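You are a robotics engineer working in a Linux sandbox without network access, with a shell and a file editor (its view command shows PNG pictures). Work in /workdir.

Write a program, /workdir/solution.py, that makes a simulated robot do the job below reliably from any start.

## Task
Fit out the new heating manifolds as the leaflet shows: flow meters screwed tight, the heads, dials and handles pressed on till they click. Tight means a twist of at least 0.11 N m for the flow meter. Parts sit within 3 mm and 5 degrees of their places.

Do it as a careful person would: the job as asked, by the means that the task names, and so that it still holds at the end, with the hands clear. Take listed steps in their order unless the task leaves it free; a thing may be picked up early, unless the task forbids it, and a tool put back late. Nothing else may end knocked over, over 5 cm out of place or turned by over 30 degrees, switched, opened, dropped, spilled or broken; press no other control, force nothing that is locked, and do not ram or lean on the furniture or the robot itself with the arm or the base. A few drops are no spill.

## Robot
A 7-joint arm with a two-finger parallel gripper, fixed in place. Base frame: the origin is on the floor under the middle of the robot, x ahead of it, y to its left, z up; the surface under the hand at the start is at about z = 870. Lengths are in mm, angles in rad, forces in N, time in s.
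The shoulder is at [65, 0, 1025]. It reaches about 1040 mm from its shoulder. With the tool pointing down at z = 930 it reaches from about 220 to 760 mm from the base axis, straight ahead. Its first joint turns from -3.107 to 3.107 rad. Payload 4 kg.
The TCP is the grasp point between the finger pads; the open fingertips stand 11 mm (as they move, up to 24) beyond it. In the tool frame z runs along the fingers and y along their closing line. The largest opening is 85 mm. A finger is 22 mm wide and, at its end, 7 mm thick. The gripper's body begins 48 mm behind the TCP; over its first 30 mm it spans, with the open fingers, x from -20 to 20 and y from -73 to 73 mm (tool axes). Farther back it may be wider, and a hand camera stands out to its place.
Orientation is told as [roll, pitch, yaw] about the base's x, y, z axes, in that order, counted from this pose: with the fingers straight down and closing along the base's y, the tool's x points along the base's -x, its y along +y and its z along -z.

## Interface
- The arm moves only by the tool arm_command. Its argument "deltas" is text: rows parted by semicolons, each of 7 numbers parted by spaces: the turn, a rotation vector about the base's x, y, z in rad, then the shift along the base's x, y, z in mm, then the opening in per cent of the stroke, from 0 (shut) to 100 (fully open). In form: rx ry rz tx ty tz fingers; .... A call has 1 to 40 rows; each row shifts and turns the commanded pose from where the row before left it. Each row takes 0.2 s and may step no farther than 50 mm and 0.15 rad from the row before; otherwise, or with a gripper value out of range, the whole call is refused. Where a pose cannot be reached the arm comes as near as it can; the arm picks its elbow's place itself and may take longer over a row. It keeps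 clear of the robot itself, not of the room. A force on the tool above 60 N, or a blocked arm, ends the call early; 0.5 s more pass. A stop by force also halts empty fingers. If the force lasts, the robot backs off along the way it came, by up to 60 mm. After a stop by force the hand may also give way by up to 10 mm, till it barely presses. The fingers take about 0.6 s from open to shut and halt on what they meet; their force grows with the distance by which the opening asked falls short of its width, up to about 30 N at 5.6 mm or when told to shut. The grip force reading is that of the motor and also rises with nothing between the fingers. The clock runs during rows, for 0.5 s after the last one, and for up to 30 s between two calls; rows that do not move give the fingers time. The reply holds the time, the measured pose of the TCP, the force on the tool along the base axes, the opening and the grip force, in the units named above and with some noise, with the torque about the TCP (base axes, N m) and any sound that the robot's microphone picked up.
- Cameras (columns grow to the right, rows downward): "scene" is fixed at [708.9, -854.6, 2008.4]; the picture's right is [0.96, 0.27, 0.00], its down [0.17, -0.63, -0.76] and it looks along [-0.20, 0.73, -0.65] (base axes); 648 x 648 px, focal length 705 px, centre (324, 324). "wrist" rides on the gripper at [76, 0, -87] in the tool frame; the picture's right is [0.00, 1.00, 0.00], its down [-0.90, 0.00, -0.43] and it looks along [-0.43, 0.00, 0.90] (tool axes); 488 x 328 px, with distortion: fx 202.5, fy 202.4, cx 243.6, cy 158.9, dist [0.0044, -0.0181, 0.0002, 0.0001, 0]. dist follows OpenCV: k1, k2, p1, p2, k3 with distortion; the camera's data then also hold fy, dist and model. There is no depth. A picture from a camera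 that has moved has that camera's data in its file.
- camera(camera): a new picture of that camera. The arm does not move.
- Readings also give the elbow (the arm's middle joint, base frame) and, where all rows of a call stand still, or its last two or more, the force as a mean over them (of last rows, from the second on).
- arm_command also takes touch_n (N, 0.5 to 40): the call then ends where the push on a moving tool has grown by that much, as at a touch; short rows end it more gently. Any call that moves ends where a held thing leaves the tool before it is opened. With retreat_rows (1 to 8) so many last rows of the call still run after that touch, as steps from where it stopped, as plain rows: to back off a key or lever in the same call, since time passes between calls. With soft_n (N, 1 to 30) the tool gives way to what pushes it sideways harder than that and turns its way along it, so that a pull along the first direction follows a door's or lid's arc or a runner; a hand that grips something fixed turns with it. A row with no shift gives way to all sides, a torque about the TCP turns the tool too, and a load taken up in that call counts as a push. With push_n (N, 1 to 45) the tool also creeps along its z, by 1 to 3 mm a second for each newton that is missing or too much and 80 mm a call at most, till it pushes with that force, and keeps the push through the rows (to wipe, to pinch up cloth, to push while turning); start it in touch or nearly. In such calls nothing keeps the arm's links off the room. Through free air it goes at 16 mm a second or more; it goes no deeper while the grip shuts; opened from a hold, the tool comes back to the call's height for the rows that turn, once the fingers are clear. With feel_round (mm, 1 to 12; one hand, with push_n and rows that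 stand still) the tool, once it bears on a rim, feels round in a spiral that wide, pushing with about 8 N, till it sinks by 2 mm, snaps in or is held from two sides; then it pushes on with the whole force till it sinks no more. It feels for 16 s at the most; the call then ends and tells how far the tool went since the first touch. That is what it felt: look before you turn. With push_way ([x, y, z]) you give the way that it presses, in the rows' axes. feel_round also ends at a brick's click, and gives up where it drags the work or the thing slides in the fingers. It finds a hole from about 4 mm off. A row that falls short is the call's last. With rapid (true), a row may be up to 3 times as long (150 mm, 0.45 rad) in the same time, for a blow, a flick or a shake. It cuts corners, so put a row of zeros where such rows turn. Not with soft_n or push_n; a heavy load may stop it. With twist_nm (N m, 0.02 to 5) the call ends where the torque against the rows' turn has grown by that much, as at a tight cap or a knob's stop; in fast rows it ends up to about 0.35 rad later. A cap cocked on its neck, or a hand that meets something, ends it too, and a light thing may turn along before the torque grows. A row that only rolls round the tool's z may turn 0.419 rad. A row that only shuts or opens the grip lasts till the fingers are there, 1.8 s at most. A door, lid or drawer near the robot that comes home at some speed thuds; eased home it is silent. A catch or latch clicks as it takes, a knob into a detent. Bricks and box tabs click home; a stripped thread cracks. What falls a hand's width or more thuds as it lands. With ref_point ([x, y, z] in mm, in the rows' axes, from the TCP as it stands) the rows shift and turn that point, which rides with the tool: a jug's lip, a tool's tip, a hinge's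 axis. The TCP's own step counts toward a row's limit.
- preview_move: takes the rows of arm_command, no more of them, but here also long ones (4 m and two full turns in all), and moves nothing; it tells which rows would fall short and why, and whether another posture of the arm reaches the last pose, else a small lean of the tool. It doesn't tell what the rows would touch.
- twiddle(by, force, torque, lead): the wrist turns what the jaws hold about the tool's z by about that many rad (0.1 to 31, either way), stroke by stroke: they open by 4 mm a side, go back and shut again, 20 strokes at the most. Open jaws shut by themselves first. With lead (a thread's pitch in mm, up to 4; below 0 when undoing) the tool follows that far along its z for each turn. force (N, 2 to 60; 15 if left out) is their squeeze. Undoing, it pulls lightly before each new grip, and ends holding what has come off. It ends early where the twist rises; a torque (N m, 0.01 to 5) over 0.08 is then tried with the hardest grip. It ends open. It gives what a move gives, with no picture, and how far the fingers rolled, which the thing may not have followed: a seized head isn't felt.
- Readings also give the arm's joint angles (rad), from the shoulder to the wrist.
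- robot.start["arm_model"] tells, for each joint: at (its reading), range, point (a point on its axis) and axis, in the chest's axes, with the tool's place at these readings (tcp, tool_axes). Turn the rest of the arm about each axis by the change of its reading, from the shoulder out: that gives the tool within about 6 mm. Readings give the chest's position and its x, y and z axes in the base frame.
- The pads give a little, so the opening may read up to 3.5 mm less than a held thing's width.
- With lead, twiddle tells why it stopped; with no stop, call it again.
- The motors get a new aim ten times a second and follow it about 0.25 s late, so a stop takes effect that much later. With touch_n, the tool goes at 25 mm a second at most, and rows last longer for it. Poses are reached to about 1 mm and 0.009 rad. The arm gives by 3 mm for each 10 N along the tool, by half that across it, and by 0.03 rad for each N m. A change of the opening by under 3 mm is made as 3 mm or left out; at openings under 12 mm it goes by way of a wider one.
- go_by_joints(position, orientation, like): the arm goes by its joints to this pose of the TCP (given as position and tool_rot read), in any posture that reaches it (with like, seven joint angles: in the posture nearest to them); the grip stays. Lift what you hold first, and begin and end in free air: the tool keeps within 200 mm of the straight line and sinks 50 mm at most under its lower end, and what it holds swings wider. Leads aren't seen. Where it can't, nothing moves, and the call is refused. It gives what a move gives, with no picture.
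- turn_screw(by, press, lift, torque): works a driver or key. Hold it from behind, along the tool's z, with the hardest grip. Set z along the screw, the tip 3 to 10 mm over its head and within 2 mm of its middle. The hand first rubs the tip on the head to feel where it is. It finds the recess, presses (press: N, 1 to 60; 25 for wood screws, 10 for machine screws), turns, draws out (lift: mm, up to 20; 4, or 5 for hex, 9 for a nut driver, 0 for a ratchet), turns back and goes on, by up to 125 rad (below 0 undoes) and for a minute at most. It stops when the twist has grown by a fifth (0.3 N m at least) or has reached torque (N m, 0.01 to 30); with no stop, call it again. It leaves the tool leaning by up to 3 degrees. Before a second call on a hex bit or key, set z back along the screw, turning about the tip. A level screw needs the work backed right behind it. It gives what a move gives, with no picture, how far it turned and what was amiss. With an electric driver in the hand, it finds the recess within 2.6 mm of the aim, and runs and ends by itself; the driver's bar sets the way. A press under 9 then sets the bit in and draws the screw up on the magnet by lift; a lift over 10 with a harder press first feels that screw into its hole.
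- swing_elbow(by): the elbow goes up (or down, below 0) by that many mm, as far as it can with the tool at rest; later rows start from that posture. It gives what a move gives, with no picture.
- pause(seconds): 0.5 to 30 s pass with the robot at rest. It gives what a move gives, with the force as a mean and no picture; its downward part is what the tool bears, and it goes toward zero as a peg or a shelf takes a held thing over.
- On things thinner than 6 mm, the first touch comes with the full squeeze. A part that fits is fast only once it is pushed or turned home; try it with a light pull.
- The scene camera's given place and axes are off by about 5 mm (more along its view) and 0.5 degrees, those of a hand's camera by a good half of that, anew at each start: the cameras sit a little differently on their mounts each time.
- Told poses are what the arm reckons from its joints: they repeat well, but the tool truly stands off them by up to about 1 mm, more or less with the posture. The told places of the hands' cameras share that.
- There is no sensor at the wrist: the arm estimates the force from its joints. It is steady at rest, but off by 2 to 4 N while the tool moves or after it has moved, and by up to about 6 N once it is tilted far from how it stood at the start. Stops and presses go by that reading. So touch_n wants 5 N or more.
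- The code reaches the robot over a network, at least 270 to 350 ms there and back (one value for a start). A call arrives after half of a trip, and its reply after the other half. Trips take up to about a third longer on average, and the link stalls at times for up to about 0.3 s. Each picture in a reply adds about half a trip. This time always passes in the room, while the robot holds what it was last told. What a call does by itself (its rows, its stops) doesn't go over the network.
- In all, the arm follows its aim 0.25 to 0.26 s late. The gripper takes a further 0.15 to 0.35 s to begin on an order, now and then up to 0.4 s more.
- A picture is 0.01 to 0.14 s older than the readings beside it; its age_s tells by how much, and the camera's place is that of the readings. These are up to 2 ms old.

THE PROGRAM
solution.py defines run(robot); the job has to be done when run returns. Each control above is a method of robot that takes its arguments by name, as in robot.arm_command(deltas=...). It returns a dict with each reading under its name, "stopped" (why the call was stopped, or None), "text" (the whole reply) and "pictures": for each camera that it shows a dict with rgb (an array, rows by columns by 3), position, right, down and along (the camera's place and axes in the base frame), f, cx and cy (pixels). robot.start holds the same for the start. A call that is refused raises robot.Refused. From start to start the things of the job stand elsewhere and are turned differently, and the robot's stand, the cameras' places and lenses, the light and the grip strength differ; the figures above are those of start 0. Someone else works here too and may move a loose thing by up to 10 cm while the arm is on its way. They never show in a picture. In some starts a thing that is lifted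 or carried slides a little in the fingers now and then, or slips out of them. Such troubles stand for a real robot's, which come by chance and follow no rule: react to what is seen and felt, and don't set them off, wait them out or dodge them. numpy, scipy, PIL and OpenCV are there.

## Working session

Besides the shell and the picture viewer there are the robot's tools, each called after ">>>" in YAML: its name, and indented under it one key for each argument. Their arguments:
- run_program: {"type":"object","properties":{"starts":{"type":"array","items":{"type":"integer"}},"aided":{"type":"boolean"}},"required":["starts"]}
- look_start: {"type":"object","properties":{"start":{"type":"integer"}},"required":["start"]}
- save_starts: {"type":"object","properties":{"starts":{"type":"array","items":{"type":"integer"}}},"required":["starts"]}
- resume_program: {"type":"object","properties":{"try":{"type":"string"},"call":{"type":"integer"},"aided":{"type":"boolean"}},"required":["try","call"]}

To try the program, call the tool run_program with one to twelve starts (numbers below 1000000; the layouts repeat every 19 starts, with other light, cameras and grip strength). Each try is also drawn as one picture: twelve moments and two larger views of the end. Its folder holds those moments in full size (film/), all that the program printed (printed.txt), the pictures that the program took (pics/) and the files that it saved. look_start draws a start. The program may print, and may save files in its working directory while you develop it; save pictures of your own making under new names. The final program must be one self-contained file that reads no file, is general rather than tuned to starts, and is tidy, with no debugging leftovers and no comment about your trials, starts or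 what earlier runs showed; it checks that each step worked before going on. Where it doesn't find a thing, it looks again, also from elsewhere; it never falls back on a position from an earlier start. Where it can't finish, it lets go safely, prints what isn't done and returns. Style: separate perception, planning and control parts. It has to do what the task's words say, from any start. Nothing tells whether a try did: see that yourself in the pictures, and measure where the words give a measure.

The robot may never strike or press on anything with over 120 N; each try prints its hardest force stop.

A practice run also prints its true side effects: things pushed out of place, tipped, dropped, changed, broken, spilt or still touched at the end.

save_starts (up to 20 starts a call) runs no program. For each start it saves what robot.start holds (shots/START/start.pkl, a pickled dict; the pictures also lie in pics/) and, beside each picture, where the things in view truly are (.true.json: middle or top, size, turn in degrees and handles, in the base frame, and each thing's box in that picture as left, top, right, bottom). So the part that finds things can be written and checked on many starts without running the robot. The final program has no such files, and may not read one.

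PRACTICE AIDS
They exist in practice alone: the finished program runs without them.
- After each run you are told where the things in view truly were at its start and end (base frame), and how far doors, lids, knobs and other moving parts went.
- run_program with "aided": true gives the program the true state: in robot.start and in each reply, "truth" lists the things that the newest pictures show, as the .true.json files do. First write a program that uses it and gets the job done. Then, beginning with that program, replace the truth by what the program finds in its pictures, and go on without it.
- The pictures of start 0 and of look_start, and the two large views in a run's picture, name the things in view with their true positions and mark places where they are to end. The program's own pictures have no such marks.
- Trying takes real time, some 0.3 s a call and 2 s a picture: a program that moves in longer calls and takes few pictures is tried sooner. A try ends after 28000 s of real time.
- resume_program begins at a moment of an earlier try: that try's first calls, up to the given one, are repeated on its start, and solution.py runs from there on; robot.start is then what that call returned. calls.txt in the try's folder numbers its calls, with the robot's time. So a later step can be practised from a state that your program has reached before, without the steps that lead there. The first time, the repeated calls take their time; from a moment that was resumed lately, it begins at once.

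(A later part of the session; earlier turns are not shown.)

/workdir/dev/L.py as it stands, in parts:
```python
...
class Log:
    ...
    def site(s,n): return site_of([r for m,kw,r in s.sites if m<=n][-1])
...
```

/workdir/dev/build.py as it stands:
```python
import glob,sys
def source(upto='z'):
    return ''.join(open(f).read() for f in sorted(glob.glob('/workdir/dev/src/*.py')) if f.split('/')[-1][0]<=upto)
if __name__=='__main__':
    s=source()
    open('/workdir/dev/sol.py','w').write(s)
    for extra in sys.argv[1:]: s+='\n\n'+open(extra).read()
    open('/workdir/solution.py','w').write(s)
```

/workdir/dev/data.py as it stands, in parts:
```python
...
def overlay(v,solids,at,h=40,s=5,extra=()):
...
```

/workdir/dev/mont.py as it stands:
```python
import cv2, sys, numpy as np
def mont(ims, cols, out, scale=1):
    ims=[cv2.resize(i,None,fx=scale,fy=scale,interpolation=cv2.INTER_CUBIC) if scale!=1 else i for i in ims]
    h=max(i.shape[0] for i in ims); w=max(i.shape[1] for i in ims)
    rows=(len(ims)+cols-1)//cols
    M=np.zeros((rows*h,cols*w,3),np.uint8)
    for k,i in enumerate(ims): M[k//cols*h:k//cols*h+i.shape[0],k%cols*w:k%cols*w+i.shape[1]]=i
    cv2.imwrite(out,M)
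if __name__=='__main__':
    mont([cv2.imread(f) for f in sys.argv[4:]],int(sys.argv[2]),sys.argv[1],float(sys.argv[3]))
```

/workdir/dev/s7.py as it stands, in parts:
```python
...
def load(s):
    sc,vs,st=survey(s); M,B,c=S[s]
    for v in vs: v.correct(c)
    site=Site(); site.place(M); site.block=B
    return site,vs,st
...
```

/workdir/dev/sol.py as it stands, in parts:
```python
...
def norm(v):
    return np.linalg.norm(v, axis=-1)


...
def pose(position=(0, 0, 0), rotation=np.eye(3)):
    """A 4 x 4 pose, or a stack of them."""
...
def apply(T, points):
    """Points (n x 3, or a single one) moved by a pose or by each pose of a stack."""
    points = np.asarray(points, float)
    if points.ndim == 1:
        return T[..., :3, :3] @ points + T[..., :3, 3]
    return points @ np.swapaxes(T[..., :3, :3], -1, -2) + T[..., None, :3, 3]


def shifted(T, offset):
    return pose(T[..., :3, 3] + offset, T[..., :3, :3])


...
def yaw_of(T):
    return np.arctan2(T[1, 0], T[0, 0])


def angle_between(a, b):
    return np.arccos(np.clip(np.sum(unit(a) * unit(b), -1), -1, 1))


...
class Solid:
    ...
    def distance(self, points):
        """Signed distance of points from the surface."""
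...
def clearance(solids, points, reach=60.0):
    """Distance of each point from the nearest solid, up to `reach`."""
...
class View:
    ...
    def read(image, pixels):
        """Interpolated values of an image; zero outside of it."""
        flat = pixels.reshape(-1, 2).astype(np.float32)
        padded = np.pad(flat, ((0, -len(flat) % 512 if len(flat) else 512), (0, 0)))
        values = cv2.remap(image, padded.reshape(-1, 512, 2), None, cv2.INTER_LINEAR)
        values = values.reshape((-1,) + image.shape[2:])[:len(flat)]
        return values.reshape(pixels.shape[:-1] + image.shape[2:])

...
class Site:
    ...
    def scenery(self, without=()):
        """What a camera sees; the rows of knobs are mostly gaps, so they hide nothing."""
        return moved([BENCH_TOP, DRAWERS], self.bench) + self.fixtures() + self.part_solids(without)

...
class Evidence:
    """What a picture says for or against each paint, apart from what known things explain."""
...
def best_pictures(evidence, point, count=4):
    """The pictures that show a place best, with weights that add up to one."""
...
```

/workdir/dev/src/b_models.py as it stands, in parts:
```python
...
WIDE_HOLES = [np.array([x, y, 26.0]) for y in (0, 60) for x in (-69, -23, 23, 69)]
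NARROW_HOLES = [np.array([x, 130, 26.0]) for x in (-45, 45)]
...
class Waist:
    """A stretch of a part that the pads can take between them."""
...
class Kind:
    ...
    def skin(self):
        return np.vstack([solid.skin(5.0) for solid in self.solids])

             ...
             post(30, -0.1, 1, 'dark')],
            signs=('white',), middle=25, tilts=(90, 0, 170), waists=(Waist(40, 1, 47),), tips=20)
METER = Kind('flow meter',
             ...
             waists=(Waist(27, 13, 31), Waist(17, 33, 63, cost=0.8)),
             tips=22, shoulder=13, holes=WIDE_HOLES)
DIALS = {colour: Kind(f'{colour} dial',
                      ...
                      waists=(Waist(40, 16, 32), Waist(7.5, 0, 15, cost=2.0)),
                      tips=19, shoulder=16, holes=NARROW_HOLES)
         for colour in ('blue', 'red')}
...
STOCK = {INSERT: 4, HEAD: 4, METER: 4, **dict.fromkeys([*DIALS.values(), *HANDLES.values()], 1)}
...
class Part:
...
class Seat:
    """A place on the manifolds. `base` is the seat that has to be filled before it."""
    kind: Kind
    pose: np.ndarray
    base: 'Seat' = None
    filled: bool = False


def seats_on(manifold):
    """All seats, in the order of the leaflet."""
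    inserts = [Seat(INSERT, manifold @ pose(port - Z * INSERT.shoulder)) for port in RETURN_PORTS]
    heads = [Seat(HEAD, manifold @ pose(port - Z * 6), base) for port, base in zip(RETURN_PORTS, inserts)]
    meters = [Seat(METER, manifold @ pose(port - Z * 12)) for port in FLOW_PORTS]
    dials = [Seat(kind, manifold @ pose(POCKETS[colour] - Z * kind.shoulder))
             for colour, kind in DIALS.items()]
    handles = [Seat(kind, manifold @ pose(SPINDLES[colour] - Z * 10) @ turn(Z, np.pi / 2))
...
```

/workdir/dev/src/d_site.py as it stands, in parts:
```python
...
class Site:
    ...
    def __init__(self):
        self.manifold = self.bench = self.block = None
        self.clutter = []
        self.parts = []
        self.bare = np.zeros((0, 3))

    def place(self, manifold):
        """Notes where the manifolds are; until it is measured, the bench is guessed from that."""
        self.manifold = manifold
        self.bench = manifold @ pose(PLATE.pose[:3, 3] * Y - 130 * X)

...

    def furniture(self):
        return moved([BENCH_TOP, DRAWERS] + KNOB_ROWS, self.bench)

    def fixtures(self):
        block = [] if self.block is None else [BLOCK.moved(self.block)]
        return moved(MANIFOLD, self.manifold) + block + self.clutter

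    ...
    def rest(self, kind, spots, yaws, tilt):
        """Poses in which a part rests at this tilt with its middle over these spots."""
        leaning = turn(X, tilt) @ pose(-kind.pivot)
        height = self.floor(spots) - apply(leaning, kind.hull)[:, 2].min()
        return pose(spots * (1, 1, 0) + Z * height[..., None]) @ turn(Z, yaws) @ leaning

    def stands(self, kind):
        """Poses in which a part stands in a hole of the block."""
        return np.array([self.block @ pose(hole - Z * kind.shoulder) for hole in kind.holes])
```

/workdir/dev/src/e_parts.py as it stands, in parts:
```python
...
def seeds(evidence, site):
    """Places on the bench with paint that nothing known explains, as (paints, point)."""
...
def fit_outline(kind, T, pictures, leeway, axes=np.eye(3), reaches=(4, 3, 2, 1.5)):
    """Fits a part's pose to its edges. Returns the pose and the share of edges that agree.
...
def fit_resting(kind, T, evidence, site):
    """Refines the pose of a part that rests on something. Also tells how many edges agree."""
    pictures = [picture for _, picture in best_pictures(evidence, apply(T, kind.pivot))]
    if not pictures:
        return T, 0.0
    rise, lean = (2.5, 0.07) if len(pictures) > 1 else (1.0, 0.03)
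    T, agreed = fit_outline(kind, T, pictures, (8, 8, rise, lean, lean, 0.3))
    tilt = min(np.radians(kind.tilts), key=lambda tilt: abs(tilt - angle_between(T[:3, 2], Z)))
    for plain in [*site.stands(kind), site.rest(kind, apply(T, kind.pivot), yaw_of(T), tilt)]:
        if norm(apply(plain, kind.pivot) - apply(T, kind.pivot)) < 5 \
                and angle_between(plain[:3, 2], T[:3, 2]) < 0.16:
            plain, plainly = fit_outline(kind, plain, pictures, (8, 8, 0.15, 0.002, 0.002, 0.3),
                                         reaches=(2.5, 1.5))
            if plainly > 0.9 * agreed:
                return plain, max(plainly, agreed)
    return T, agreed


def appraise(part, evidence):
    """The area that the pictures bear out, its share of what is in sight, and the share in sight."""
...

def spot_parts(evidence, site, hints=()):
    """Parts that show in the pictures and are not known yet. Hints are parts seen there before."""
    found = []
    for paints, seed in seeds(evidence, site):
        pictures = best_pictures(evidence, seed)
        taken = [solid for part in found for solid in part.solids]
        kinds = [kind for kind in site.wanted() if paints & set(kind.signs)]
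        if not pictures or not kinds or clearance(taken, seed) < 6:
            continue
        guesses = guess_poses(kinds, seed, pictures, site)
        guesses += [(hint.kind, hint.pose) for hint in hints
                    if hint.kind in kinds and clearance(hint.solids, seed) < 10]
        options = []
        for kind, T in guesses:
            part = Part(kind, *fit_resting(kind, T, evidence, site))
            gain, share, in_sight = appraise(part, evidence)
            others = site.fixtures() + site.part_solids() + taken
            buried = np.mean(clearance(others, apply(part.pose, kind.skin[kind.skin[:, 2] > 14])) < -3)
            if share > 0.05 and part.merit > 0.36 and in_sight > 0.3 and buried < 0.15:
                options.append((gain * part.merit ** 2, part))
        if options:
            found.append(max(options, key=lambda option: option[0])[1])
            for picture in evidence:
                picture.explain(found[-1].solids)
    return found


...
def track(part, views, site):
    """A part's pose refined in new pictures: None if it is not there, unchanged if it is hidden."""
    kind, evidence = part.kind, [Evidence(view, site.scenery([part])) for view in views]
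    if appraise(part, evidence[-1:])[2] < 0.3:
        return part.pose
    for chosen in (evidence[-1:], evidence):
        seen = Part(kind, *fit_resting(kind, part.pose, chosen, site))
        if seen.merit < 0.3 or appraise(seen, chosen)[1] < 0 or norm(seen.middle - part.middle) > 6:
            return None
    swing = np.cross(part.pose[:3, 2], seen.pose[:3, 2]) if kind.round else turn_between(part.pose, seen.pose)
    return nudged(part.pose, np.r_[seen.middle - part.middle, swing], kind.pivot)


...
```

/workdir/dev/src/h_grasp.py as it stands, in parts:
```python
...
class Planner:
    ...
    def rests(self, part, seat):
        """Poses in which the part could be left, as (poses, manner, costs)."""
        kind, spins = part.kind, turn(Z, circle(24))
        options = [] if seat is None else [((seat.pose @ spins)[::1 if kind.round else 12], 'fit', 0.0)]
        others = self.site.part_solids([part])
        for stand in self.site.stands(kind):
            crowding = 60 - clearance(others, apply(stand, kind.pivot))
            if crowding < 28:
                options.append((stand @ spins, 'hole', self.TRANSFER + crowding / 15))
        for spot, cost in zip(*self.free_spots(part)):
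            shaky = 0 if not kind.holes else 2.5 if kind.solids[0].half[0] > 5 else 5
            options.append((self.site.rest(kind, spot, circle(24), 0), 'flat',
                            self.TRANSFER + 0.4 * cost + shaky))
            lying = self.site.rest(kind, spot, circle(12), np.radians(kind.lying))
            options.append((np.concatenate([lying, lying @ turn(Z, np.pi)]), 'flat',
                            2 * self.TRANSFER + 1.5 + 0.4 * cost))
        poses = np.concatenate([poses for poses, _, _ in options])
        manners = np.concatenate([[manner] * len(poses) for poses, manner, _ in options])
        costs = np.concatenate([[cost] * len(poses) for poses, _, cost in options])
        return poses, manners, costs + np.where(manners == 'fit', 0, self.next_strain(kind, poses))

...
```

```bash
cd /workdir && cat dev/src/j_arm.py dev/src/k_skills.py; cat dev/L.py
```

```text
# =============================================================================
# Control: the arm
# =============================================================================

class Trouble(Exception):
    """A step did not work out; the job may go on in another way."""


FINGERS_DOWN = np.diag([-1.0, 1.0, -1.0])


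class Arm:
    """The robot's controls, with its latest readings."""

    def __init__(self, robot):
        self.robot = robot
        self.reading = robot.start
        self.asked = STROKE
        self.correction = np.eye(4)

    @property
    def tool(self):
        axes = Rotation.from_euler('xyz', self.reading['tool_rot']).as_matrix() @ FINGERS_DOWN
        return pose(self.reading['position'], axes)

    @property
    def joints(self):
        return np.array(self.reading['joint angles'], float)

    @property
    def opening(self):
        return float(np.clip(self.reading['grip_width'], 0, STROKE))

    @property
    def force(self):
        return np.array(self.reading.get('mean force', self.reading['ft_force']), float)

    @property
    def stopped(self):
        return self.reading['stopped']

    @property
    def heard(self):
        return str(self.reading.get('heard') or '')

    def send(self, control, **arguments):
        try:
            self.reading = getattr(self.robot, control)(**arguments)
        except self.robot.Refused as refusal:
            raise Trouble(f'{control} was refused: {refusal}') from refusal

    def rows(self, steps, **options):
        """Runs rows of (turn, shift) with the opening last asked."""
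        text = ';'.join(' '.join(f'{value:.5f}' for value in (*step, self.asked / STROKE * 100))
                        for step in steps)
        self.send('arm_command', deltas=text, **options)

    def glide(self, *goals, step=30.0, **options):
        """Takes the tool in straight lines through these poses, by at most `step` for each row."""
        changes = [np.r_[turn_between(a, b), (b - a)[:3, 3]] for a, b in zip((self.tool, *goals), goals)]
        counts = np.array([max(norm(change[:3]) / 0.1, norm(change[3:]) / step, 1) for change in changes])
        counts = np.ceil(counts * min(1, (40 - len(goals)) / counts.sum())).astype(int)
        self.rows([change / count for change, count in zip(changes, counts) for _ in range(count)],
                  **options)

    def shift(self, offset, **options):
        self.glide(shifted(self.tool, offset), **options)

    def hold(self, count, **options):
        self.rows([np.zeros(6)] * count, **options)

    def set_opening(self, opening):
        self.asked = float(np.clip(opening, 0, STROKE))
        self.hold(2)

    def swing(self, tool, joints):
        """Takes the arm by its joints to a posture, in which the tool has this pose."""
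        angles = Rotation.from_matrix(tool[:3, :3] @ FINGERS_DOWN).as_euler('xyz')
        self.send('go_by_joints', position=tool[:3, 3].tolist(), orientation=angles.tolist(),
                  like=joints.tolist())

    def look(self):
        picture = self.robot.camera(camera='wrist')['pictures']['wrist']
        return View(picture, self.tool, self.opening, self.correction)

    def look_from_afar(self):
        return View(self.robot.camera(camera='scene')['pictures']['scene'])


class Pilot:
    """Takes the arm through free air."""

    def __init__(self, arm, router):
        self.arm, self.router, self.kinematics = arm, router, router.kinematics
        self.cargo = None

    @property
    def points(self):
        """What rides with the tool."""
        return hand_points(round(self.arm.asked), True)[0] if self.cargo is None else self.cargo

    def rise(self):
        goal = self.router.aloft(self.arm.tool, self.points)
        if goal[2, 3] > self.arm.tool[2, 3]:
            self.arm.glide(goal)

    def travel(self, posture):
        """Takes the arm to a posture."""
        self.rise()
        route = self.router.route(self.arm.joints, posture, self.points)
        if route is None:
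            raise Trouble('no way through the air')
        for goal in route:
            try:
                self.swing(goal, 1.1)
            except Trouble:
                self.swing(goal, 0.35)

    def swing(self, goal, stride):
        start = self.arm.joints
        count = int(np.abs(goal - start).max() / stride) + 1
        for joints in np.linspace(start, goal, count + 1)[1:]:
            self.arm.swing(self.kinematics.forward(joints)[0], joints)
            if self.arm.stopped:
                raise Trouble(f'the arm was stopped: {self.arm.stopped}')

    def approach(self, posture, path):
        """Goes to the head of a path, and along it to the pose close by its end."""
        self.travel(posture)
        self.arm.glide(path[0], path[1])
        if self.arm.stopped or norm((self.arm.tool - path[1])[:3, 3]) > 6:
            raise Trouble('the hand did not get there')

    def view(self, target, distance, side=Z, upward=None, blockers=()):
        """Takes a picture of a point, or returns None if there is no place to take it from."""
        self.rise()
        postures = self.router.outlooks(target, distance, self.arm.joints, self.points, side, upward, blockers)
        for posture in itertools.islice(postures, 0, 20, 4):
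            try:
                self.travel(posture)
                return self.arm.look()
            except Trouble:
                continue
        return None


# =============================================================================
# Control: looking round, taking, setting down and fastening
# =============================================================================

class Lookout:
    """Moves the hand's camera about and keeps the site up to date."""

    # Target in the manifolds' frame, distance, the camera's side, and the picture's upward way.
    MANIFOLD_VIEWS = [((0, -170, 60), 190, Z, -Y), ((0, -110, 60), 200, Z + 0.6 * X, Y),
                      ((0, 20, 50), 190, Z, X), ((0, 210, 20), 210, Z + 0.5 * X, -Y),
                      ((0, 230, 20), 220, Z, Y)]

    def __init__(self, pilot, site):
        self.pilot, self.arm, self.site = pilot, pilot.arm, site
        self.sweeps = 0

    def views_of(self, frame_pose, outlooks):
        axes = frame_pose[:3, :3]
        views = [self.pilot.view(apply(frame_pose, target), distance, axes @ side, axes @ upward)
                 for target, distance, side, upward in outlooks]
        return [view for view in views if view]

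    def find_manifolds(self):
        """Finds the manifolds from afar and makes sure of them from above. Returns that picture."""
        site, shoulder = self.site, self.pilot.kinematics.shoulder
        for _ in range(2):
            for _, guess in spot_manifold([self.arm.look_from_afar()]):
                if guess[:3, 0] @ (guess[:3, 3] - shoulder) > 0:
                    site.place(guess)
                    views = self.views_of(guess, [((0, -100, 40), 300, Z, X)])
                    if views and self.settle(views, manifold_landmarks(), guess, 60)[0] > 7:
                        return views
        raise Trouble('the manifolds were not found')

    @staticmethod
    def settle(views, landmarks, guess, span):
        return search_layers(views, landmarks, guess[:2, 3], span, yaw_of(guess) + np.arange(-8, 9) * 0.025, 2)[0]

    def set_up(self):
        """Measures the manifolds, the block and the bench, and finds the parts."""
        site, views = self.site, self.find_manifolds()
        site.place(self.settle(views, manifold_landmarks(), site.manifold, 60)[1])
        views += self.views_of(site.manifold, self.MANIFOLD_VIEWS)
        manifold = self.settle(views, manifold_landmarks(), site.manifold, 20)[1]
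        block = self.settle(views, block_landmarks(), manifold @ pose((0, 165, 0)), 90)[1]
        (manifold, site.block), self.arm.correction, counts = calibrate(
            views, [manifold, block], [MANIFOLD_RINGS, BLOCK_RINGS])
        if min(counts) < 8:
            raise Trouble('the manifolds and the block could not be measured')
        site.place(manifold)
        for view in views:
            view.layers.clear()
        views += self.sweep()
        site.bench = find_bench(views, manifold)
        review(views, site)
        site.clutter, site.bare = find_clutter(views, site), find_bare(views, site)

    def sweep(self):
        """Pictures along the bench, in turn over its front and its back; anew from other places."""
        self.sweeps += 1
        return self.views_of(self.site.bench, [
            (((40, 280)[(i + self.sweeps) % 2], y, 0), 280, Z, Y * np.sign(y))
            for i, y in enumerate(np.linspace(550, -550, 10))])

    def search(self):
        review(self.sweep(), self.site)

    def inspect(self, point, side=Z, without=()):
        """Looks closely at a place, and returns the pictures."""
        view = self.pilot.view(point, 165, side, blockers=self.site.scenery(without))
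        if view is None:
            return []
        review([view], self.site)
        return [view]


class Hand:
    """Takes parts, sets them down and fastens them."""

    TOUCH = 7.0

    def __init__(self, pilot, planner, site):
        self.pilot, self.arm, self.planner, self.site = pilot, pilot.arm, planner, site

    def take(self, part, pick, views):
        """Picks a part up, and returns the grip that came of it."""
        arm, planned = self.arm, part.pose
        arm.set_opening(pick.opening)
        self.pilot.approach(pick.posture, pick.path)
        view = arm.look()
        seen = track(part, views + [view], self.site)
        if seen is None:
            review([view], self.site)
            raise Trouble(f'the {part.kind.name} is not where it was')
        part.pose = seen
        change = seen @ inverse(planned)
        near, tool = self.planner.adjusted(part, pick, change)
        if tool is None:
            raise Trouble('the way in is not clear')
        arm.glide(near)
        arm.glide(tool, step=5, touch_n=self.TOUCH + 1)
        if norm((arm.tool - tool)[:3, 3]) > 4:
            part.shunned.append(tool)
            arm.glide(near, step=10)
            raise Trouble('the fingers met something')
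        if arm.stopped:
            arm.shift(unit((near - tool)[:3, 3]) * 1.5)
        arm.set_opening(0)
        if abs(arm.opening - pick.grip.width) > 4:
            part.shunned.append(tool)
            arm.set_opening(pick.opening)
            arm.glide(near, step=10)
            raise Trouble(f'the grip on the {part.kind.name} failed')
        offset = apply(inverse(change @ pick.path[2]), arm.tool[:3, 3]) * (1, 0, 1)
        grip = replace(pick.grip, tool=pick.grip.tool @ pose(offset))
        self.site.parts.remove(part)
        self.pilot.cargo = grip.cargo(part.kind)
        arm.shift(pick.way_out * self.planner.STANDOFF, step=10)
        return grip

    def hold_of(self, part, grip):
        """The grip as it is now."""
        arm, kind = self.arm, part.kind
        if arm.opening < 0.5 * grip.width:
            raise Trouble(f'the {kind.name} slipped out')
        expected = arm.tool @ inverse(grip.tool)
        seen, merit = fit_in_hand(kind, expected, arm.look())
        slide, swing = norm(apply(seen - expected, kind.pivot)), norm(turn_between(expected, seen))
        if merit < 0.3 or (slide < 1.5 and swing < 0.06):
            return grip
        return replace(grip, tool=inverse(seen) @ arm.tool)

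    def carry(self, part, grip, landing, seat):
        """Brings the held part close by where it is to go. Returns the grip and that landing."""
        for _ in range(3):
            self.pilot.approach(landing.posture, landing.path)
            before, grip = grip, self.hold_of(part, grip)
            self.pilot.cargo = grip.cargo(part.kind)
            if self.planner.still_lands(part, grip, before, landing):
                break
            landing = self.planner.landing(part, grip, self.planner.rests(part, seat)) or landing
        return grip, landing

    def lower(self, tool, beyond):
        """Lowers the tool gently to a pose, or a little beyond. Returns how far short it touched."""
        arm = self.arm
        arm.glide(shifted(tool, Z * 24))
        arm.glide(shifted(tool, -Z * beyond), step=2.5, touch_n=self.TOUCH)
        return self.short_of(tool)

    def short_of(self, tool):
        return self.arm.tool[2, 3] - tool[2, 3]

    def feel_in(self, force):
        self.arm.hold(5, push_n=force, push_way=[0, 0, -1], feel_round=4)

    def press(self, force, rows=8):
        self.arm.hold(rows, push_n=force, push_way=[0, 0, -1])

    def let_go(self, part, grip):
        """Opens the fingers and draws them off the part."""
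        arm = self.arm
        self.pilot.cargo = None
        arm.set_opening(grip.width + self.planner.RELEASE)
        arm.shift(self.planner.way_off(part, arm.tool, arm.asked), step=10)

    def set_down(self, part, grip, landing):
        """Leaves the held part on the bench or in the block."""
        tool = landing.pose @ grip.tool
        if self.lower(tool, 3) > 6 and landing.manner == 'hole':
            self.feel_in(10)
        part.pose = landing.pose
        self.site.parts.append(part)
        self.let_go(part, grip)

    def fit(self, part, grip, landing):
        """Puts the held part on its seat and makes it fast."""
        arm, kind, tool = self.arm, part.kind, landing.pose @ grip.tool
        short = self.lower(tool, 3)
        if short > max(0.7 * kind.shoulder, 8):
            self.feel_in(10)
            say('   felt', round(self.short_of(tool), 1))
        if kind is METER:
            for _ in range(6):
                arm.send('twiddle', by=12, force=20, torque=0.16, lead=1.5)
                say('   twiddle', round(self.short_of(tool), 1), arm.reading['fingers rolled'], arm.stopped, arm.heard)
                if arm.stopped:
                    break
        elif kind is not INSERT:
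            self.press(22)
            say('   pressed', round(self.short_of(tool), 1), arm.heard, arm.force)
            arm.shift(Z * 4)
        part.pose, part.fitted = landing.pose, True
        self.site.parts.append(part)
        self.let_go(part, grip)


# =============================================================================
# The job
# =============================================================================

class Job:
    def __init__(self, robot):
        self.arm, self.site = Arm(robot), Site()
        kinematics = Kinematics(robot.start)
        router = Router(kinematics, self.site)
        self.planner = Planner(kinematics, self.site, router)
        self.pilot = Pilot(self.arm, router)
        self.lookout = Lookout(self.pilot, self.site)
        self.hand = Hand(self.pilot, self.planner, self.site)
        self.seats = []

    def advance(self, part, seat):
        """Takes a part one step nearer to its seat."""
        views = self.lookout.inspect(part.middle, without=[part])
        if part not in self.site.parts:
            raise Trouble(f'the {part.kind.name} is not where it was')
        pick = self.planner.pick(part, seat)
        if pick is None:
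            part.setbacks += 2
            raise Trouble(f'no grip on the {part.kind.name}')
        grip = self.hand.take(part, pick, views)
        grip, landing = self.hand.carry(part, grip, pick.landing, seat)
        if landing.manner == 'fit':
            self.hand.fit(part, grip, landing)
            seat.filled = True
        else:
            self.hand.set_down(part, grip, landing)
        self.arm.look()

    def fill(self, seat):
        for _ in range(8):
            parts = [part for part in self.site.loose if part.kind is seat.kind]
            if not parts:
                self.lookout.search()
                continue
            part = min(parts, key=lambda part: part.setbacks + 2 * (part.tilt > 0.3) - part.merit)
            try:
                self.advance(part, seat)
            except Trouble as trouble:
                part.setbacks += 1
                self.pilot.cargo = None
            if seat.filled:
                return
from data import *
import os,time
K={k.name:k for k in STOCK}
def run_dir(tag):
    tag=str(tag)
    if '_' in tag:
        a,b=tag.split('_'); return f'/workdir/runs/{int(a):03d}_start{b}'
    return sorted(glob.glob(f'/workdir/runs/*_start{tag}'))[-1]
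def stream(tag):
    f=open(run_dir(tag)+'/log.pkl','rb'); out=[]
    while True:
        try: out.append(pickle.load(f))
        except Exception: return out
def site_of(d):
    s=Site(); s.manifold,s.bench,s.block,s.bare=d['M'],d['bench'],d['block'],d['bare']
    s.clutter=[Solid(p,h,True,'any') for p,h in d['clutter']]
    s.parts=[Part(K[n],T,m,f) for n,T,m,f in d['parts']]; return s
class Log:
    def __init__(s,tag):
        s.items=stream(tag); s.start=s.items[0][2]; s.pics={}; s.calls={}; s.sites=[]; s.inhand=[]; n=0; last=s.start; s.correction=np.eye(4)
        for name,kw,r in s.items[1:]:
            if name=='site': s.sites.append((n,kw,r)); s.correction=r['correction']; continue
            if name=='inhand': s.inhand.append((n,kw,r)); continue
            n+=1; s.calls[n]=(name,kw,r)
            if isinstance(r,str): continue
            if 'grip_width' in r: last=r
            if name=='camera' and kw['camera']=='wrist': s.pics[n]=(r['pictures']['wrist'],tool_of(last),min(85,max(0,last['grip_width'])))
    def view(s,n): return View(*s.pics[n],s.correction)
    def site(s,n): return site_of([r for m,kw,r in s.sites if m<=n][-1])
    def show(s,a,b):
        M=inverse(s.sites[0][2]['M'])
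        for n in range(a,b+1):
            name,kw,r=s.calls[n]
            k={x:y for x,y in kw.items() if x not in('deltas','like','position','orientation','push_way')}
            if isinstance(r,str) or name=='camera': print(n,name,r if isinstance(r,str) else ''); continue
            T=M@tool_of(r); extra={x:y for x,y in r.items() if y and x not in ('time','position','tool_rot','ft_force','torque','grip_width','finger_force','joint angles','elbow','chest position','chest axes','text','pictures','mean force','truth')}
            print(n,name[:6],k,T[:3,3].round(1),'z',T[:3,2].round(2),'F',r['ft_force'],'w',r['grip_width'],str(extra)[:150])
```

```bash
cd /workdir/dev && export OMP_NUM_THREADS=1 && cat data.py | head -60 && cat > t1.py <<'E'
from L import *
for tag in ['13_9','13_2','13_4']:
    L=Log(tag); seen=set()
    for n,(name,kw,r) in L.calls.items():
        if isinstance(r,str): print(tag,n,name,r[:200]); continue
        key=(name,str(r.get('stopped'))[:25],str(r.get('heard'))[:20])
        if name=='twiddle' or key not in seen:
            seen.add(key); print(tag,n,name,'|',r.get('stopped'),'|',r.get('heard'),'| w',r.get('grip_width'),r.get('finger_force'),r.get('torque'), r.get('fingers rolled'))
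L=Log('13_9')
n=[n for n,c in L.calls.items() if c[0]=='twiddle'][1]
print(L.calls[n][2]['text'])
E
python t1.py
```

```text
import pickle,glob,json,sys,numpy as np
sys.path.insert(0,'/workdir/dev')
from sol import *
from mont import mont
def log(s):
    d={0:'009'}.get(s,'010' if s<10 else '011')
    return pickle.load(open(f'/workdir/runs/{d}_start{s}/log.pkl','rb'))
def tool_of(r): return pose(r['position'],Rotation.from_euler('xyz',r['tool_rot']).as_matrix()@FINGERS_DOWN)
def views_of(L):
    out=[];op=85
    for name,kw,r in L:
        if isinstance(r,str): continue
        if 'grip_width' in r: op=min(85,max(0,r['grip_width'])); tool=tool_of(r)
        if name=='camera' and kw['camera']=='wrist': out.append(View(r['pictures']['wrist'],tool,op))
    return out
def survey(s):
    L=log(s); return View(L[0][2]['pictures']['scene']),views_of(L),L[0][2]
def truth(s):
    out={}
    for f in glob.glob(f'/workdir/shots/{s}/pics/*.true.json'):
        j=json.load(open(f))
        for t in (j if isinstance(j,list) else j['things']): out[str(t.get('name'))+str(t.get('centre'))]=t
    return list(out.values())
def overlay(v,solids,at,h=40,s=5,extra=()):
    c=v.project(at); A=np.array([[s,0,s*(h-c[0])],[0,s,s*(h-c[1])]])
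    im=cv2.warpAffine(np.ascontiguousarray(v.rgb[...,::-1]),A,(2*h*s,2*h*s),flags=cv2.INTER_CUBIC)
    im=np.uint8(np.clip(im*(150/max(np.percentile(im,90),60))*1.2,0,255))
    for ss,col in ((solids,(0,255,0)),(extra,(255,0,255))):
        if not ss: continue
        P,_,I=map(np.vstack,zip(*[x.edges(v.eye,1.5) for x in ss])); P=(P+I)[cast(ss,v.eye,unit(P-v.eye))[0]>norm(P-v.eye)-.3]
        for u in (v.project(P)-c+h)*s: cv2.circle(im,(int(round(u[0])),int(round(u[1]))),0,col,2)
    return im
13_9 1 camera | None | None | w None None None None
13_9 2 go_by_joints | None | None | w 85.0 0.1 [-0.13, 0.1, -0.09] None
13_9 52 arm_command | None | None | w 38.2 0.1 [0.22, -0.21, -0.02] None
13_9 121 arm_command | stopped in row 11: the force on the tool changed by as much as was asked; the commanded pose now lies on the row's line, as far along as the tool got | None | w 39.8 28.5 [0.1, -0.17, -0.04] None
13_9 122 arm_command | None | snap | w 39.8 28.9 [0.26, 0.0, -0.02] None
13_9 148 arm_command | stopped in row 8: the force on the tool changed by as much as was asked; the commanded pose now lies on the row's line, as far along as the tool got | None | w 26.9 29.2 [0.38, -0.06, 0.11] None
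13_9 173 arm_command | stopped in row 10: the force on the tool changed by as much as was asked; the commanded pose now lies on the row's line, as far along as the tool got | None | w 26.5 28.6 [0.19, 0.03, -0.05] None
13_9 174 twiddle | None | None | w 39.8 0.0 [0.37, -0.12, -0.11] 12.008
13_9 175 twiddle | the twist at the wrist rose to the torque asked for | None | w 39.8 0.1 [0.19, 0.11, -0.06] 6.545
13_9 253 arm_command | stopped in row 7: the force on the tool changed by as much as was asked; the commanded pose now lies on the row's line, as far along as the tool got | None | w 26.9 29.0 [0.38, -0.07, 0.22] None
13_9 254 arm_command | stopped in row 5: it sank and bears again, or is held from two sides; the commanded pose is now the measured one | None | w 26.9 28.8 [0.23, -0.22, 0.03] None
13_9 279 twiddle | None | None | w 39.8 0.1 [0.21, -0.16, -0.07] 12.008
13_9 280 twiddle | the twist at the wrist rose to the torque asked for | None | w 40.6 0.1 [-0.2, -0.1, -0.16] 6.632
13_9 380 arm_command | stopped in row 9: the force on the tool changed by as much as was asked; the commanded pose now lies on the row's line, as far along as the tool got | None | w 37.8 0.7 [0.25, -0.26, 0.28] None
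13_2 1 camera | None | None | w None None None None
13_2 2 go_by_joints | None | None | w 85.2 0.3 [-0.31, 0.07, 0.07] None
13_2 23 arm_command | None | None | w 85.2 0.1 [0.03, -0.03, -0.15] None
13_2 73 arm_command | stopped in row 7: the force on the tool changed by as much as was asked; the commanded pose now lies on the row's line, as far along as the tool got | None | w 22.0 38.8 [0.13, 0.27, -0.15] None
13_2 74 arm_command | stopped in row 5: it sank and bears again, or is held from two sides; the commanded pose is now the measured one | None | w 22.0 38.7 [0.13, 0.12, -0.1] None
13_2 121 arm_command | stopped in row 11: the force on the tool changed by as much as was asked; the commanded pose now lies on the row's line, as far along as the tool got | None | w 39.7 38.1 [0.21, 0.01, 0.12] None
13_2 122 arm_command | None | snap | w 39.7 38.2 [0.29, 0.09, 0.15] None
13_2 150 twiddle | None | None | w 39.7 0.0 [-0.11, 0.01, 0.09] 12.008
13_2 151 twiddle | the twist at the wrist rose to the torque asked for | None | w 39.1 0.1 [-0.09, -0.04, 0.02] 6.283
13_2 203 arm_command | stopped in row 10: the force on the tool changed by as much as was asked; the commanded pose now lies on the row's line, as far along as the tool got | None | w 26.7 38.9 [0.01, 0.1, 0.12] None
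13_2 204 twiddle | None | None | w 39.1 0.1 [0.1, 0.02, 0.02] 12.008
13_2 205 twiddle | the twist at the wrist rose to the torque asked for | None | w 39.7 0.0 [0.31, -0.17, -0.08] 6.458
13_2 247 arm_command | stopped in row 2: the held thing left the tool; the commanded pose is now the measured one | None | w 0.0 30.8 [0.12, -0.07, -0.11] None
13_2 355 arm_command | stopped in row 5: the held thing left the tool; the commanded pose is now the measured one | None | w 0.0 31.5 [0.25, 0.0, -0.09] None
13_2 411 arm_command | stopped in row 1: the held thing left the tool; the commanded pose is now the measured one | None | w 0.0 31.1 [-0.1, 0.19, -0.03] None
13_2 463 arm_command | stopped in row 4: the held thing left the tool; the commanded pose is now the measured one | thud | w 0.0 21.0 [0.13, -0.02, -0.31] None
13_2 537 arm_command | stopped in row 8: the force on the tool changed by as much as was asked; the commanded pose now lies on the row's line, as far along as the tool got | None | w 40.0 38.7 [0.01, -0.01, 0.02] None
13_4 1 camera | None | None | w None None None None
13_4 2 go_by_joints | None | None | w 85.2 0.1 [-0.03, -0.05, -0.11] None
13_4 50 arm_command | None | None | w 38.5 0.0 [0.1, -0.09, -0.1] None
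13_4 69 arm_command | stopped in row 8: the force on the tool changed by as much as was asked; the commanded pose now lies on the row's line, as far along as the tool got | None | w 22.0 36.4 [0.08, -0.05, 0.08] None
13_4 70 arm_command | stopped in row 5: it sank and bears again, or is held from two sides; the commanded pose is now the measured one | None | w 22.0 36.3 [-0.06, 0.11, 0.04] None
13_4 118 arm_command | stopped in row 12: the force on the tool changed by as much as was asked; the commanded pose now lies on the row's line, as far along as the tool got | None | w 40.0 36.4 [-0.13, 0.17, 0.11] None
13_4 119 arm_command | None | snap | w 40.0 37.0 [-0.11, 0.15, 0.06] None
13_4 166 arm_command | stopped in row 7: the force on the tool changed by as much as was asked; the commanded pose now lies on the row's line, as far along as the tool got | None | w 26.5 36.9 [0.38, 0.18, 0.18] None
13_4 195 arm_command | stopped in row 10: the force on the tool changed by as much as was asked; the commanded pose now lies on the row's line, as far along as the tool got | None | w 26.8 36.7 [-0.13, -0.12, 0.07] None
13_4 275 arm_command | stopped in row 11: the force on the tool changed by as much as was asked; the commanded pose now lies on the row's line, as far along as the tool got | None | w 26.5 36.6 [0.16, -0.03, 0.0] None
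13_4 276 twiddle | None | None | w 39.2 0.0 [0.04, 0.12, 0.0] 12.008
13_4 277 twiddle | the twist at the wrist rose to the torque asked for | None | w 39.2 0.1 [0.01, -0.42, 0.03] 6.475
13_4 295 go_by_joints | the held thing left the tool; the commanded pose is now the measured one | thud | w 43.5 2.5 [0.2, -0.15, -0.05] None
13_4 320 twiddle | None | None | w 39.2 0.1 [0.04, -0.27, 0.01] 12.008
13_4 321 twiddle | the twist at the wrist rose to the torque asked for | None | w 40.5 0.1 [-0.09, -0.34, -0.01] 6.789
13_4 443 arm_command | stopped in row 5: the held thing left the tool; the commanded pose is now the measured one | None | w 5.2 3.1 [0.05, -0.25, -0.2] None
time: 489.1
position: [391.3, 15.2, 981.6]
tool_rot: [0.017, 0.017, -3.044]
ft_force: [0.0, -1.4, 0.5]
mean force: [-0.12, -1.58, 0.57]
torque: [0.19, 0.11, -0.06]
grip_width: 39.8
finger_force: 0.1
joint angles: [0.005, 0.122, -0.058, 1.951, 0.026, 1.049, 0.021]
elbow: [111.0, -5.0, 1442.0]
chest position: [0.0, 0.1, 1024.7]
chest axes: [[1.0, 0.0, 0.0], [0.0, 1.0, 0.0], [0.0, 0.0, 1.0]]
fingers rolled: 6.545
strokes: 5
stopped: the twist at the wrist rose to the torque asked for
```

```bash
cd /workdir/dev && export OMP_NUM_THREADS=1 && cat s7.py && cat s11.py && ls /workdir/runs | tr '\n' ' ' && sed -n 72,84p src/b_models.py
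```

```text
from data import *
import time
S=pickle.load(open('/workdir/dev/sites.pkl','rb'))
def load(s):
    sc,vs,st=survey(s); M,B,c=S[s]
    for v in vs: v.correct(c)
    site=Site(); site.place(M); site.block=B
    return site,vs,st
def short(k): return {'valve insert':'insert','valve head':'head','flow meter':'meter'}.get(k,k.split()[-1]).replace('thermometer','dial')
def centre(p):
    z=p.kind.hull[:,2]; return apply(p.pose,Z*(z.min()+z.max())/2)
def compare(s,parts):
    T=[t for t in truth(s) if 'size' in t and short(t['name']) in ('insert','head','meter','dial','handle')]
    used=set(); msg=[]; E=[]
    for t in T:
        c=[(norm(centre(p)-t['centre']),i) for i,p in enumerate(parts) if short(p.kind.name)==short(t['name'])]
        d,i=min(c) if c else (999,0)
        if d>25: msg.append(f"MISS {short(t['name'])}{apply(inverse(S[s][0]),t['centre']).round()}"); continue
        used.add(i); p=parts[i]; dt=np.degrees(p.tilt)-t['tilt']; E.append((d,p.merit))
        if d>4.5 or p.merit<.45 or abs(dt)>10: msg.append(f"{short(t['name'])}{apply(inverse(S[s][0]),t['centre']).round()} d{d:.0f} tilt{np.degrees(p.tilt):.0f}/{t['tilt']} {p.merit:.2f}")
    for i,p in enumerate(parts):
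        if i not in used: msg.append(f"GHOST {p.kind.name}{apply(inverse(S[s][0]),p.middle).round()} {p.merit:.2f}")
    E=np.array(E)
    return f'med {np.median(E[:,0]):.1f} minmerit {E[:,1].min():.2f} '+'; '.join(msg)
if __name__=='__main__':
  out={}
  for s in eval(sys.argv[1]):
    site,vs,st=load(s); t=time.time()
    ev=[Evidence(v,site.scenery()) for v in vs]; t1=time.time()
    site.parts=spot_parts(ev,site); out[s]=[(p.kind.name,p.pose) for p in site.parts]
    print(s,'%.1f+%.1fs'%(t1-t,time.time()-t1),compare(s,site.parts))
  pickle.dump(out,open('/workdir/dev/found.pkl','wb'))
from s7 import *
K={k.name:k for k in STOCK}
def seat_for(kind,site):
    M=site.manifold
    if kind is INSERT: return M@pose(RETURN_PORTS[1]-Z*14)
    if kind is HEAD: return M@pose(RETURN_PORTS[1]-Z*6)
    if kind is METER: return M@pose(FLOW_PORTS[1]-Z*14)
    c=kind.name.split()[0]
    if 'dial' in kind.name: return M@pose(POCKETS[c]-Z*16)
    return M@pose(SPINDLES[c]-Z*10)@turn(Z,np.pi/2)
F=pickle.load(open('/workdir/dev/found_all.pkl','rb'))
def setup(s):
    site,vs,st=load(s); site.parts=[Part(K[n],T) for n,T in F[s]]
    g=np.array([(x,y,0) for x in range(80,320,30) for y in range(-540,460,30)],float); site.bare=apply(site.bench,g)
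    kin=Kinematics(st); return site,kin,Planner(kin,site,Router(kin,site))
if __name__=='__main__':
  for s in eval(sys.argv[1]):
    site,kin,pl=setup(s); out=[]
    for p in sorted(site.parts,key=lambda p:list(STOCK).index(p.kind)):
        t=time.time(); k=pl.pick(p,Seat(p.kind,seat_for(p.kind,site))); t=time.time()-t
        tag=f"{short(p.kind.name)}{np.degrees(p.tilt):.0f}"
        if k is None: out.append(f"{tag}{apply(inverse(site.manifold),p.middle).round()} NONE {t:.1f}s"); continue
        if len(sys.argv)>2 or k.cost>10.5 or t>4: out.append(f"{tag}{apply(inverse(site.manifold),p.middle)[:2].round()} c{k.cost:.1f} w{k.grip.width:.0f}/{k.opening} sl{np.degrees(k.grip.slant):.0f} {k.landing.manner}{np.degrees(angle_between(k.landing.pose[:3,2],Z)):.0f} {t:.1f}s")
    print(s,'; '.join(out),flush=True)
002_start1 003_start1 004_start1 005_start1 006_start10 007_start1 008_start1 009_start0 010_start1 010_start2 010_start3 010_start4 010_start5 010_start6 010_start7 010_start8 010_start9 011_start10 011_start11 011_start12 011_start13 011_start14 011_start15 011_start16 011_start17 011_start18 012_start2 013_start2 013_start4 013_start9     solids: list
    signs: tuple            # the colours by which it is spotted
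    middle: float           # the height of the middle of what shows most
    tilts: tuple            # the angles, in degrees, at which it can rest, the usual one first
    waists: tuple           # the first one is taken for fitting
    tips: float             # the height of the fingertips in that grip
    slant: float = 0.0      # how far that grip may slant
    shoulder: float = 0.0   # the length of the shank, if it has one
    holes: tuple = ()       # the block's holes in which it can stand

    @cached_property
    def pivot(self):
        return Z * self.middle
```

```bash
cd /workdir/dev && export OMP_NUM_THREADS=1 && python - <<'E'
import re
def sub(f,a,b,n=1):
    p='/workdir/dev/src/'+f; s=open(p).read(); assert s.count(a)>=1,(f,a); assert n==0 or s.count(a)==n,(f,a,s.count(a)); open(p,'w').write(s.replace(a,b))
# models
sub('b_models.py',"""    holes: tuple = ()       # the block's holes in which it can stand
""","""    holes: tuple = ()       # the block's holes in which it can stand
    proud: float = 0.0      # how far over its seat it rests before it is made fast
    rim: float = 14.0       # how far over its seat it is held up if it misses the way in
""")
sub('b_models.py',"waists=(Waist(40, 1, 47),), tips=20)","waists=(Waist(40, 1, 47),), tips=20,\n            proud=4.5, rim=20)")
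sub('b_models.py',"tips=22, shoulder=13, holes=WIDE_HOLES)","tips=22, shoulder=13, holes=WIDE_HOLES, proud=4.4, rim=10.5)")
sub('b_models.py',"tips=19, shoulder=16, holes=NARROW_HOLES)","tips=19, shoulder=16, holes=NARROW_HOLES, proud=4.8, rim=13)")
sub('b_models.py',"                        tips=4)","                        tips=4, proud=5, rim=10)")
sub('b_models.py',"""    base: 'Seat' = None
    filled: bool = False
""","""    base: 'Seat' = None
    part: Part = None

    @property
    def vacant(self):
        return self.part is None and (self.base is None or self.base.part is not None)

    @property
    def perch(self):
        return shifted(self.pose, Z * self.kind.proud)
""")
# site
sub('d_site.py',"""        self.parts = []
        self.bare""","""        self.parts, self.seats = [], []
        self.bare""")
sub('d_site.py',"""        self.manifold = manifold
        self.bench = manifold""","""        self.manifold, self.seats = manifold, seats_on(manifold)
        self.bench = manifold""")
sub('d_site.py',"""    def furniture(self):""","""    def missing(self):
        \"\"\"The kinds of which some are not accounted for.\"\"\"
        return [kind for kind, count in STOCK.items()
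                if sum(part.kind is kind for part in self.parts) < count]

    def fill(self, seat, part):
        seat.part, part.pose, part.fitted = part, seat.pose, True

    def vacate(self, seat):
        seat.part, seat.part.fitted = None, False

    def furniture(self):""")
sub('d_site.py',"""    def stands(self, kind):
        \"\"\"Poses in which a part stands in a hole of the block.\"\"\"
        return np.array([self.block @ pose(hole - Z * kind.shoulder) for hole in kind.holes])
""","""    def holes(self, kind):
        \"\"\"Poses in which a part stands in a hole of the block.\"\"\"
        return [self.block @ pose(hole - Z * kind.shoulder) for hole in kind.holes]

    def stands(self, kind):
        \"\"\"Poses in which a part stands in a hole, or loosely on a seat.\"\"\"
        return self.holes(kind) + [seat.perch for seat in self.seats if seat.kind is kind and seat.vacant]
""")
sub('d_site.py',"seat.part, seat.part.fitted = None, False","seat.part.fitted = False\n        seat.part = None")
sub('h_grasp.py',"        for stand in self.site.stands(kind):\n            crowding","        for stand in self.site.holes(kind):\n            crowding")
# parts
sub('e_parts.py',"""    tilt = min(np.radians(kind.tilts), key=lambda tilt: abs(tilt - angle_between(T[:3, 2], Z)))
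    for plain in [*site.stands(kind), site.rest(kind, apply(T, kind.pivot), yaw_of(T), tilt)]:
        if norm(apply(plain, kind.pivot) - apply(T, kind.pivot)) < 5 \\
                and angle_between(plain[:3, 2], T[:3, 2]) < 0.16:
            plain, plainly = fit_outline(kind, plain, pictures, (8, 8, 0.15, 0.002, 0.002, 0.3),
                                         reaches=(2.5, 1.5))
            if plainly > 0.9 * agreed:
                return plain, max(plainly, agreed)
    return T, agreed
""","""    middle = apply(T, kind.pivot)
    tilt = min(np.radians(kind.tilts), key=lambda tilt: abs(tilt - angle_between(T[:3, 2], Z)))
    level = np.cross(Z, T[:3, 2])
    yaw = np.arctan2(level[1], level[0]) if kind.round and norm(level) > 0.3 else yaw_of(T)
    props = [solid for solid in site.fixtures() if solid.distance(middle) < 45]
    propped = clearance(props, apply(T, kind.hull) + 4 * Z, 10.0).min() < 3.5
    for plain in [*site.stands(kind), site.rest(kind, middle, yaw, tilt)]:
        if norm(apply(plain, kind.pivot) - middle) < 7 and angle_between(plain[:3, 2], T[:3, 2]) < 0.22:
            plain, plainly = fit_outline(kind, plain, pictures, (8, 8, 0.15, 0.002, 0.002, 0.3),
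                                         reaches=(3, 2, 1.5))
            if plainly > (0.9 if propped else 0.8) * agreed:
                return plain, plainly
    return T, agreed
""")
sub('e_parts.py',"""    found = []
    for paints, seed in seeds(evidence, site):
""","""    found = []
    perched = [Part(seat.kind, seat.perch) for seat in site.seats if seat.vacant]
    hints = [*hints, *[part for part in perched if appraise(part, evidence)[1] > 0.3]]
    for paints, seed in [*seeds(evidence, site), *[(set(hint.kind.signs), hint.middle) for hint in hints]]:
""")
sub('e_parts.py',"""            if share > 0.05 and part.merit > 0.36 and in_sight > 0.3 and buried < 0.15:
                options.append((gain * part.merit ** 2, part))""","""            if convincing(part.merit, share) and in_sight > 0.3 and buried < 0.15:
                options.append(((gain + 20) * part.merit ** 2, part))""")
sub('e_parts.py',"""def spot_parts(""","""def convincing(merit, share):
    \"\"\"Whether edges and paint together show that a part is there.\"\"\"
    return merit > 0.36 and share > min(0.05, 0.55 - merit)


def spot_parts(""")
sub('e_parts.py',"if seen.merit < 0.3 or appraise(seen, chosen)[1] < 0 or norm(seen.middle - part.middle) > 6:","if not convincing(seen.merit + 0.06, appraise(seen, chosen)[1]) or norm(seen.middle - part.middle) > 6:")
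E
python build.py && time python s7.py "range(19)"
```

```text
0 0.6+5.2s med 2.0 minmerit 0.46 GHOST red dial[-65. -85.  32.] 0.46
1 0.7+5.2s med 1.4 minmerit 0.64 GHOST red dial[-64. -30.  32.] 0.38
2 0.5+5.0s med 0.6 minmerit 0.62 GHOST valve head[ -51. -261.   32.] 0.37
3 0.4+5.0s med 1.0 minmerit 0.84 GHOST blue dial[ -65. -181.   32.] 0.58
4 0.4+4.7s med 1.6 minmerit 0.60 MISS insert[-105.  328.   17.]
5 0.5+6.5s med 1.5 minmerit 0.73 
6 0.5+6.1s med 0.8 minmerit 0.68 
7 0.4+6.0s med 1.2 minmerit 0.70 MISS head[-112. -286.   19.]; GHOST red dial[-64. -31.  32.] 0.42; GHOST red dial[-65. -86.  32.] 0.52
8 0.5+5.8s med 2.2 minmerit 0.76 
9 0.5+5.6s med 1.2 minmerit 0.47 head[ 220. -236.   20.] d6 tilt90/90 0.47
10 0.4+6.0s med 1.6 minmerit 0.65 insert[-95. 123.  16.] d6 tilt0/0 0.71
11 0.5+5.9s med 0.6 minmerit 0.55 MISS meter[-110.    4.   15.]
12 0.5+4.8s med 1.6 minmerit 0.42 head[ 163. -476.   19.] d3 tilt90/90 0.42
13 0.4+5.5s med 1.0 minmerit 0.69 
14 0.4+5.2s med 1.1 minmerit 0.71 MISS insert[-106.   -2.   17.]; MISS meter[  -8. -145.   24.]; GHOST red handle[  -7. -155.   24.] 0.48
15 0.4+5.4s med 0.8 minmerit 0.39 insert[-100.  330.   17.] d7 tilt79/0 0.39; GHOST red handle[ 178. -275.    7.] 0.91
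16 0.4+5.0s med 1.8 minmerit 0.64 MISS dial[-111.   59.   19.]
17 0.4+5.8s med 1.0 minmerit 0.72 
18 0.4+4.6s med 0.9 minmerit 0.56 MISS insert[-99.  61.  18.]
real	1m53.527s
user	1m51.093s
sys	0m0.783s
```

```bash
cd /workdir/dev && export OMP_NUM_THREADS=1 && cat mont.py && cat > t2.py <<'E'
from s7 import *
F=pickle.load(open('found.pkl','rb')); K={k.name:k for k in STOCK}
ims=[]
for s,at in ((0,(-65,-85,32)),(3,(-65,-181,32)),(14,(-7,-155,24))):
    site,vs,st=load(s); ev=[Evidence(v,site.scenery()) for v in vs]
    p=min([Part(K[n],T) for n,T in F[s]],key=lambda p:norm(p.middle-apply(site.manifold,at)))
    print(s,p.kind.name,np.degrees(p.tilt),appraise(p,ev),np.mean(clearance(site.fixtures(), apply(p.pose, p.kind.skin[p.kind.skin[:, 2] > 14])) < -3),np.mean(clearance(site.fixtures(), apply(p.pose, p.kind.skin)) < -2))
    b=best_pictures(ev,p.middle)
    for w,e in (b*3)[:3]: ims.append(overlay(e.view,p.solids,p.middle,h=40,s=4))
cv2.imwrite('/tmp/a.png',np.vstack([np.hstack(ims[i:i+3]) for i in (0,3,6)]))
E
python t2.py
```

```text
import cv2, sys, numpy as np
def mont(ims, cols, out, scale=1):
    ims=[cv2.resize(i,None,fx=scale,fy=scale,interpolation=cv2.INTER_CUBIC) if scale!=1 else i for i in ims]
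    h=max(i.shape[0] for i in ims); w=max(i.shape[1] for i in ims)
    rows=(len(ims)+cols-1)//cols
    M=np.zeros((rows*h,cols*w,3),np.uint8)
    for k,i in enumerate(ims): M[k//cols*h:k//cols*h+i.shape[0],k%cols*w:k%cols*w+i.shape[1]]=i
    cv2.imwrite(out,M)
if __name__=='__main__':
    mont([cv2.imread(f) for f in sys.argv[4:]],int(sys.argv[2]),sys.argv[1],float(sys.argv[3]))
0 red dial 46.002355972283034 (np.float64(27.502502644880803), np.float64(0.07363126881416981), np.float64(0.31148570845575624)) 0.1373134328358209 0.1951219512195122
3 blue dial 46.00258434807505 (np.float64(42.31497702626183), np.float64(0.10576823545086635), np.float64(0.33425029467134904)) 0.14626865671641792 0.18699186991869918
14 red handle 179.99912932793129 (np.float64(153.86865977799775), np.float64(0.22698537692361132), np.float64(0.8187244861816535)) 0.0 0.041666666666666664
```

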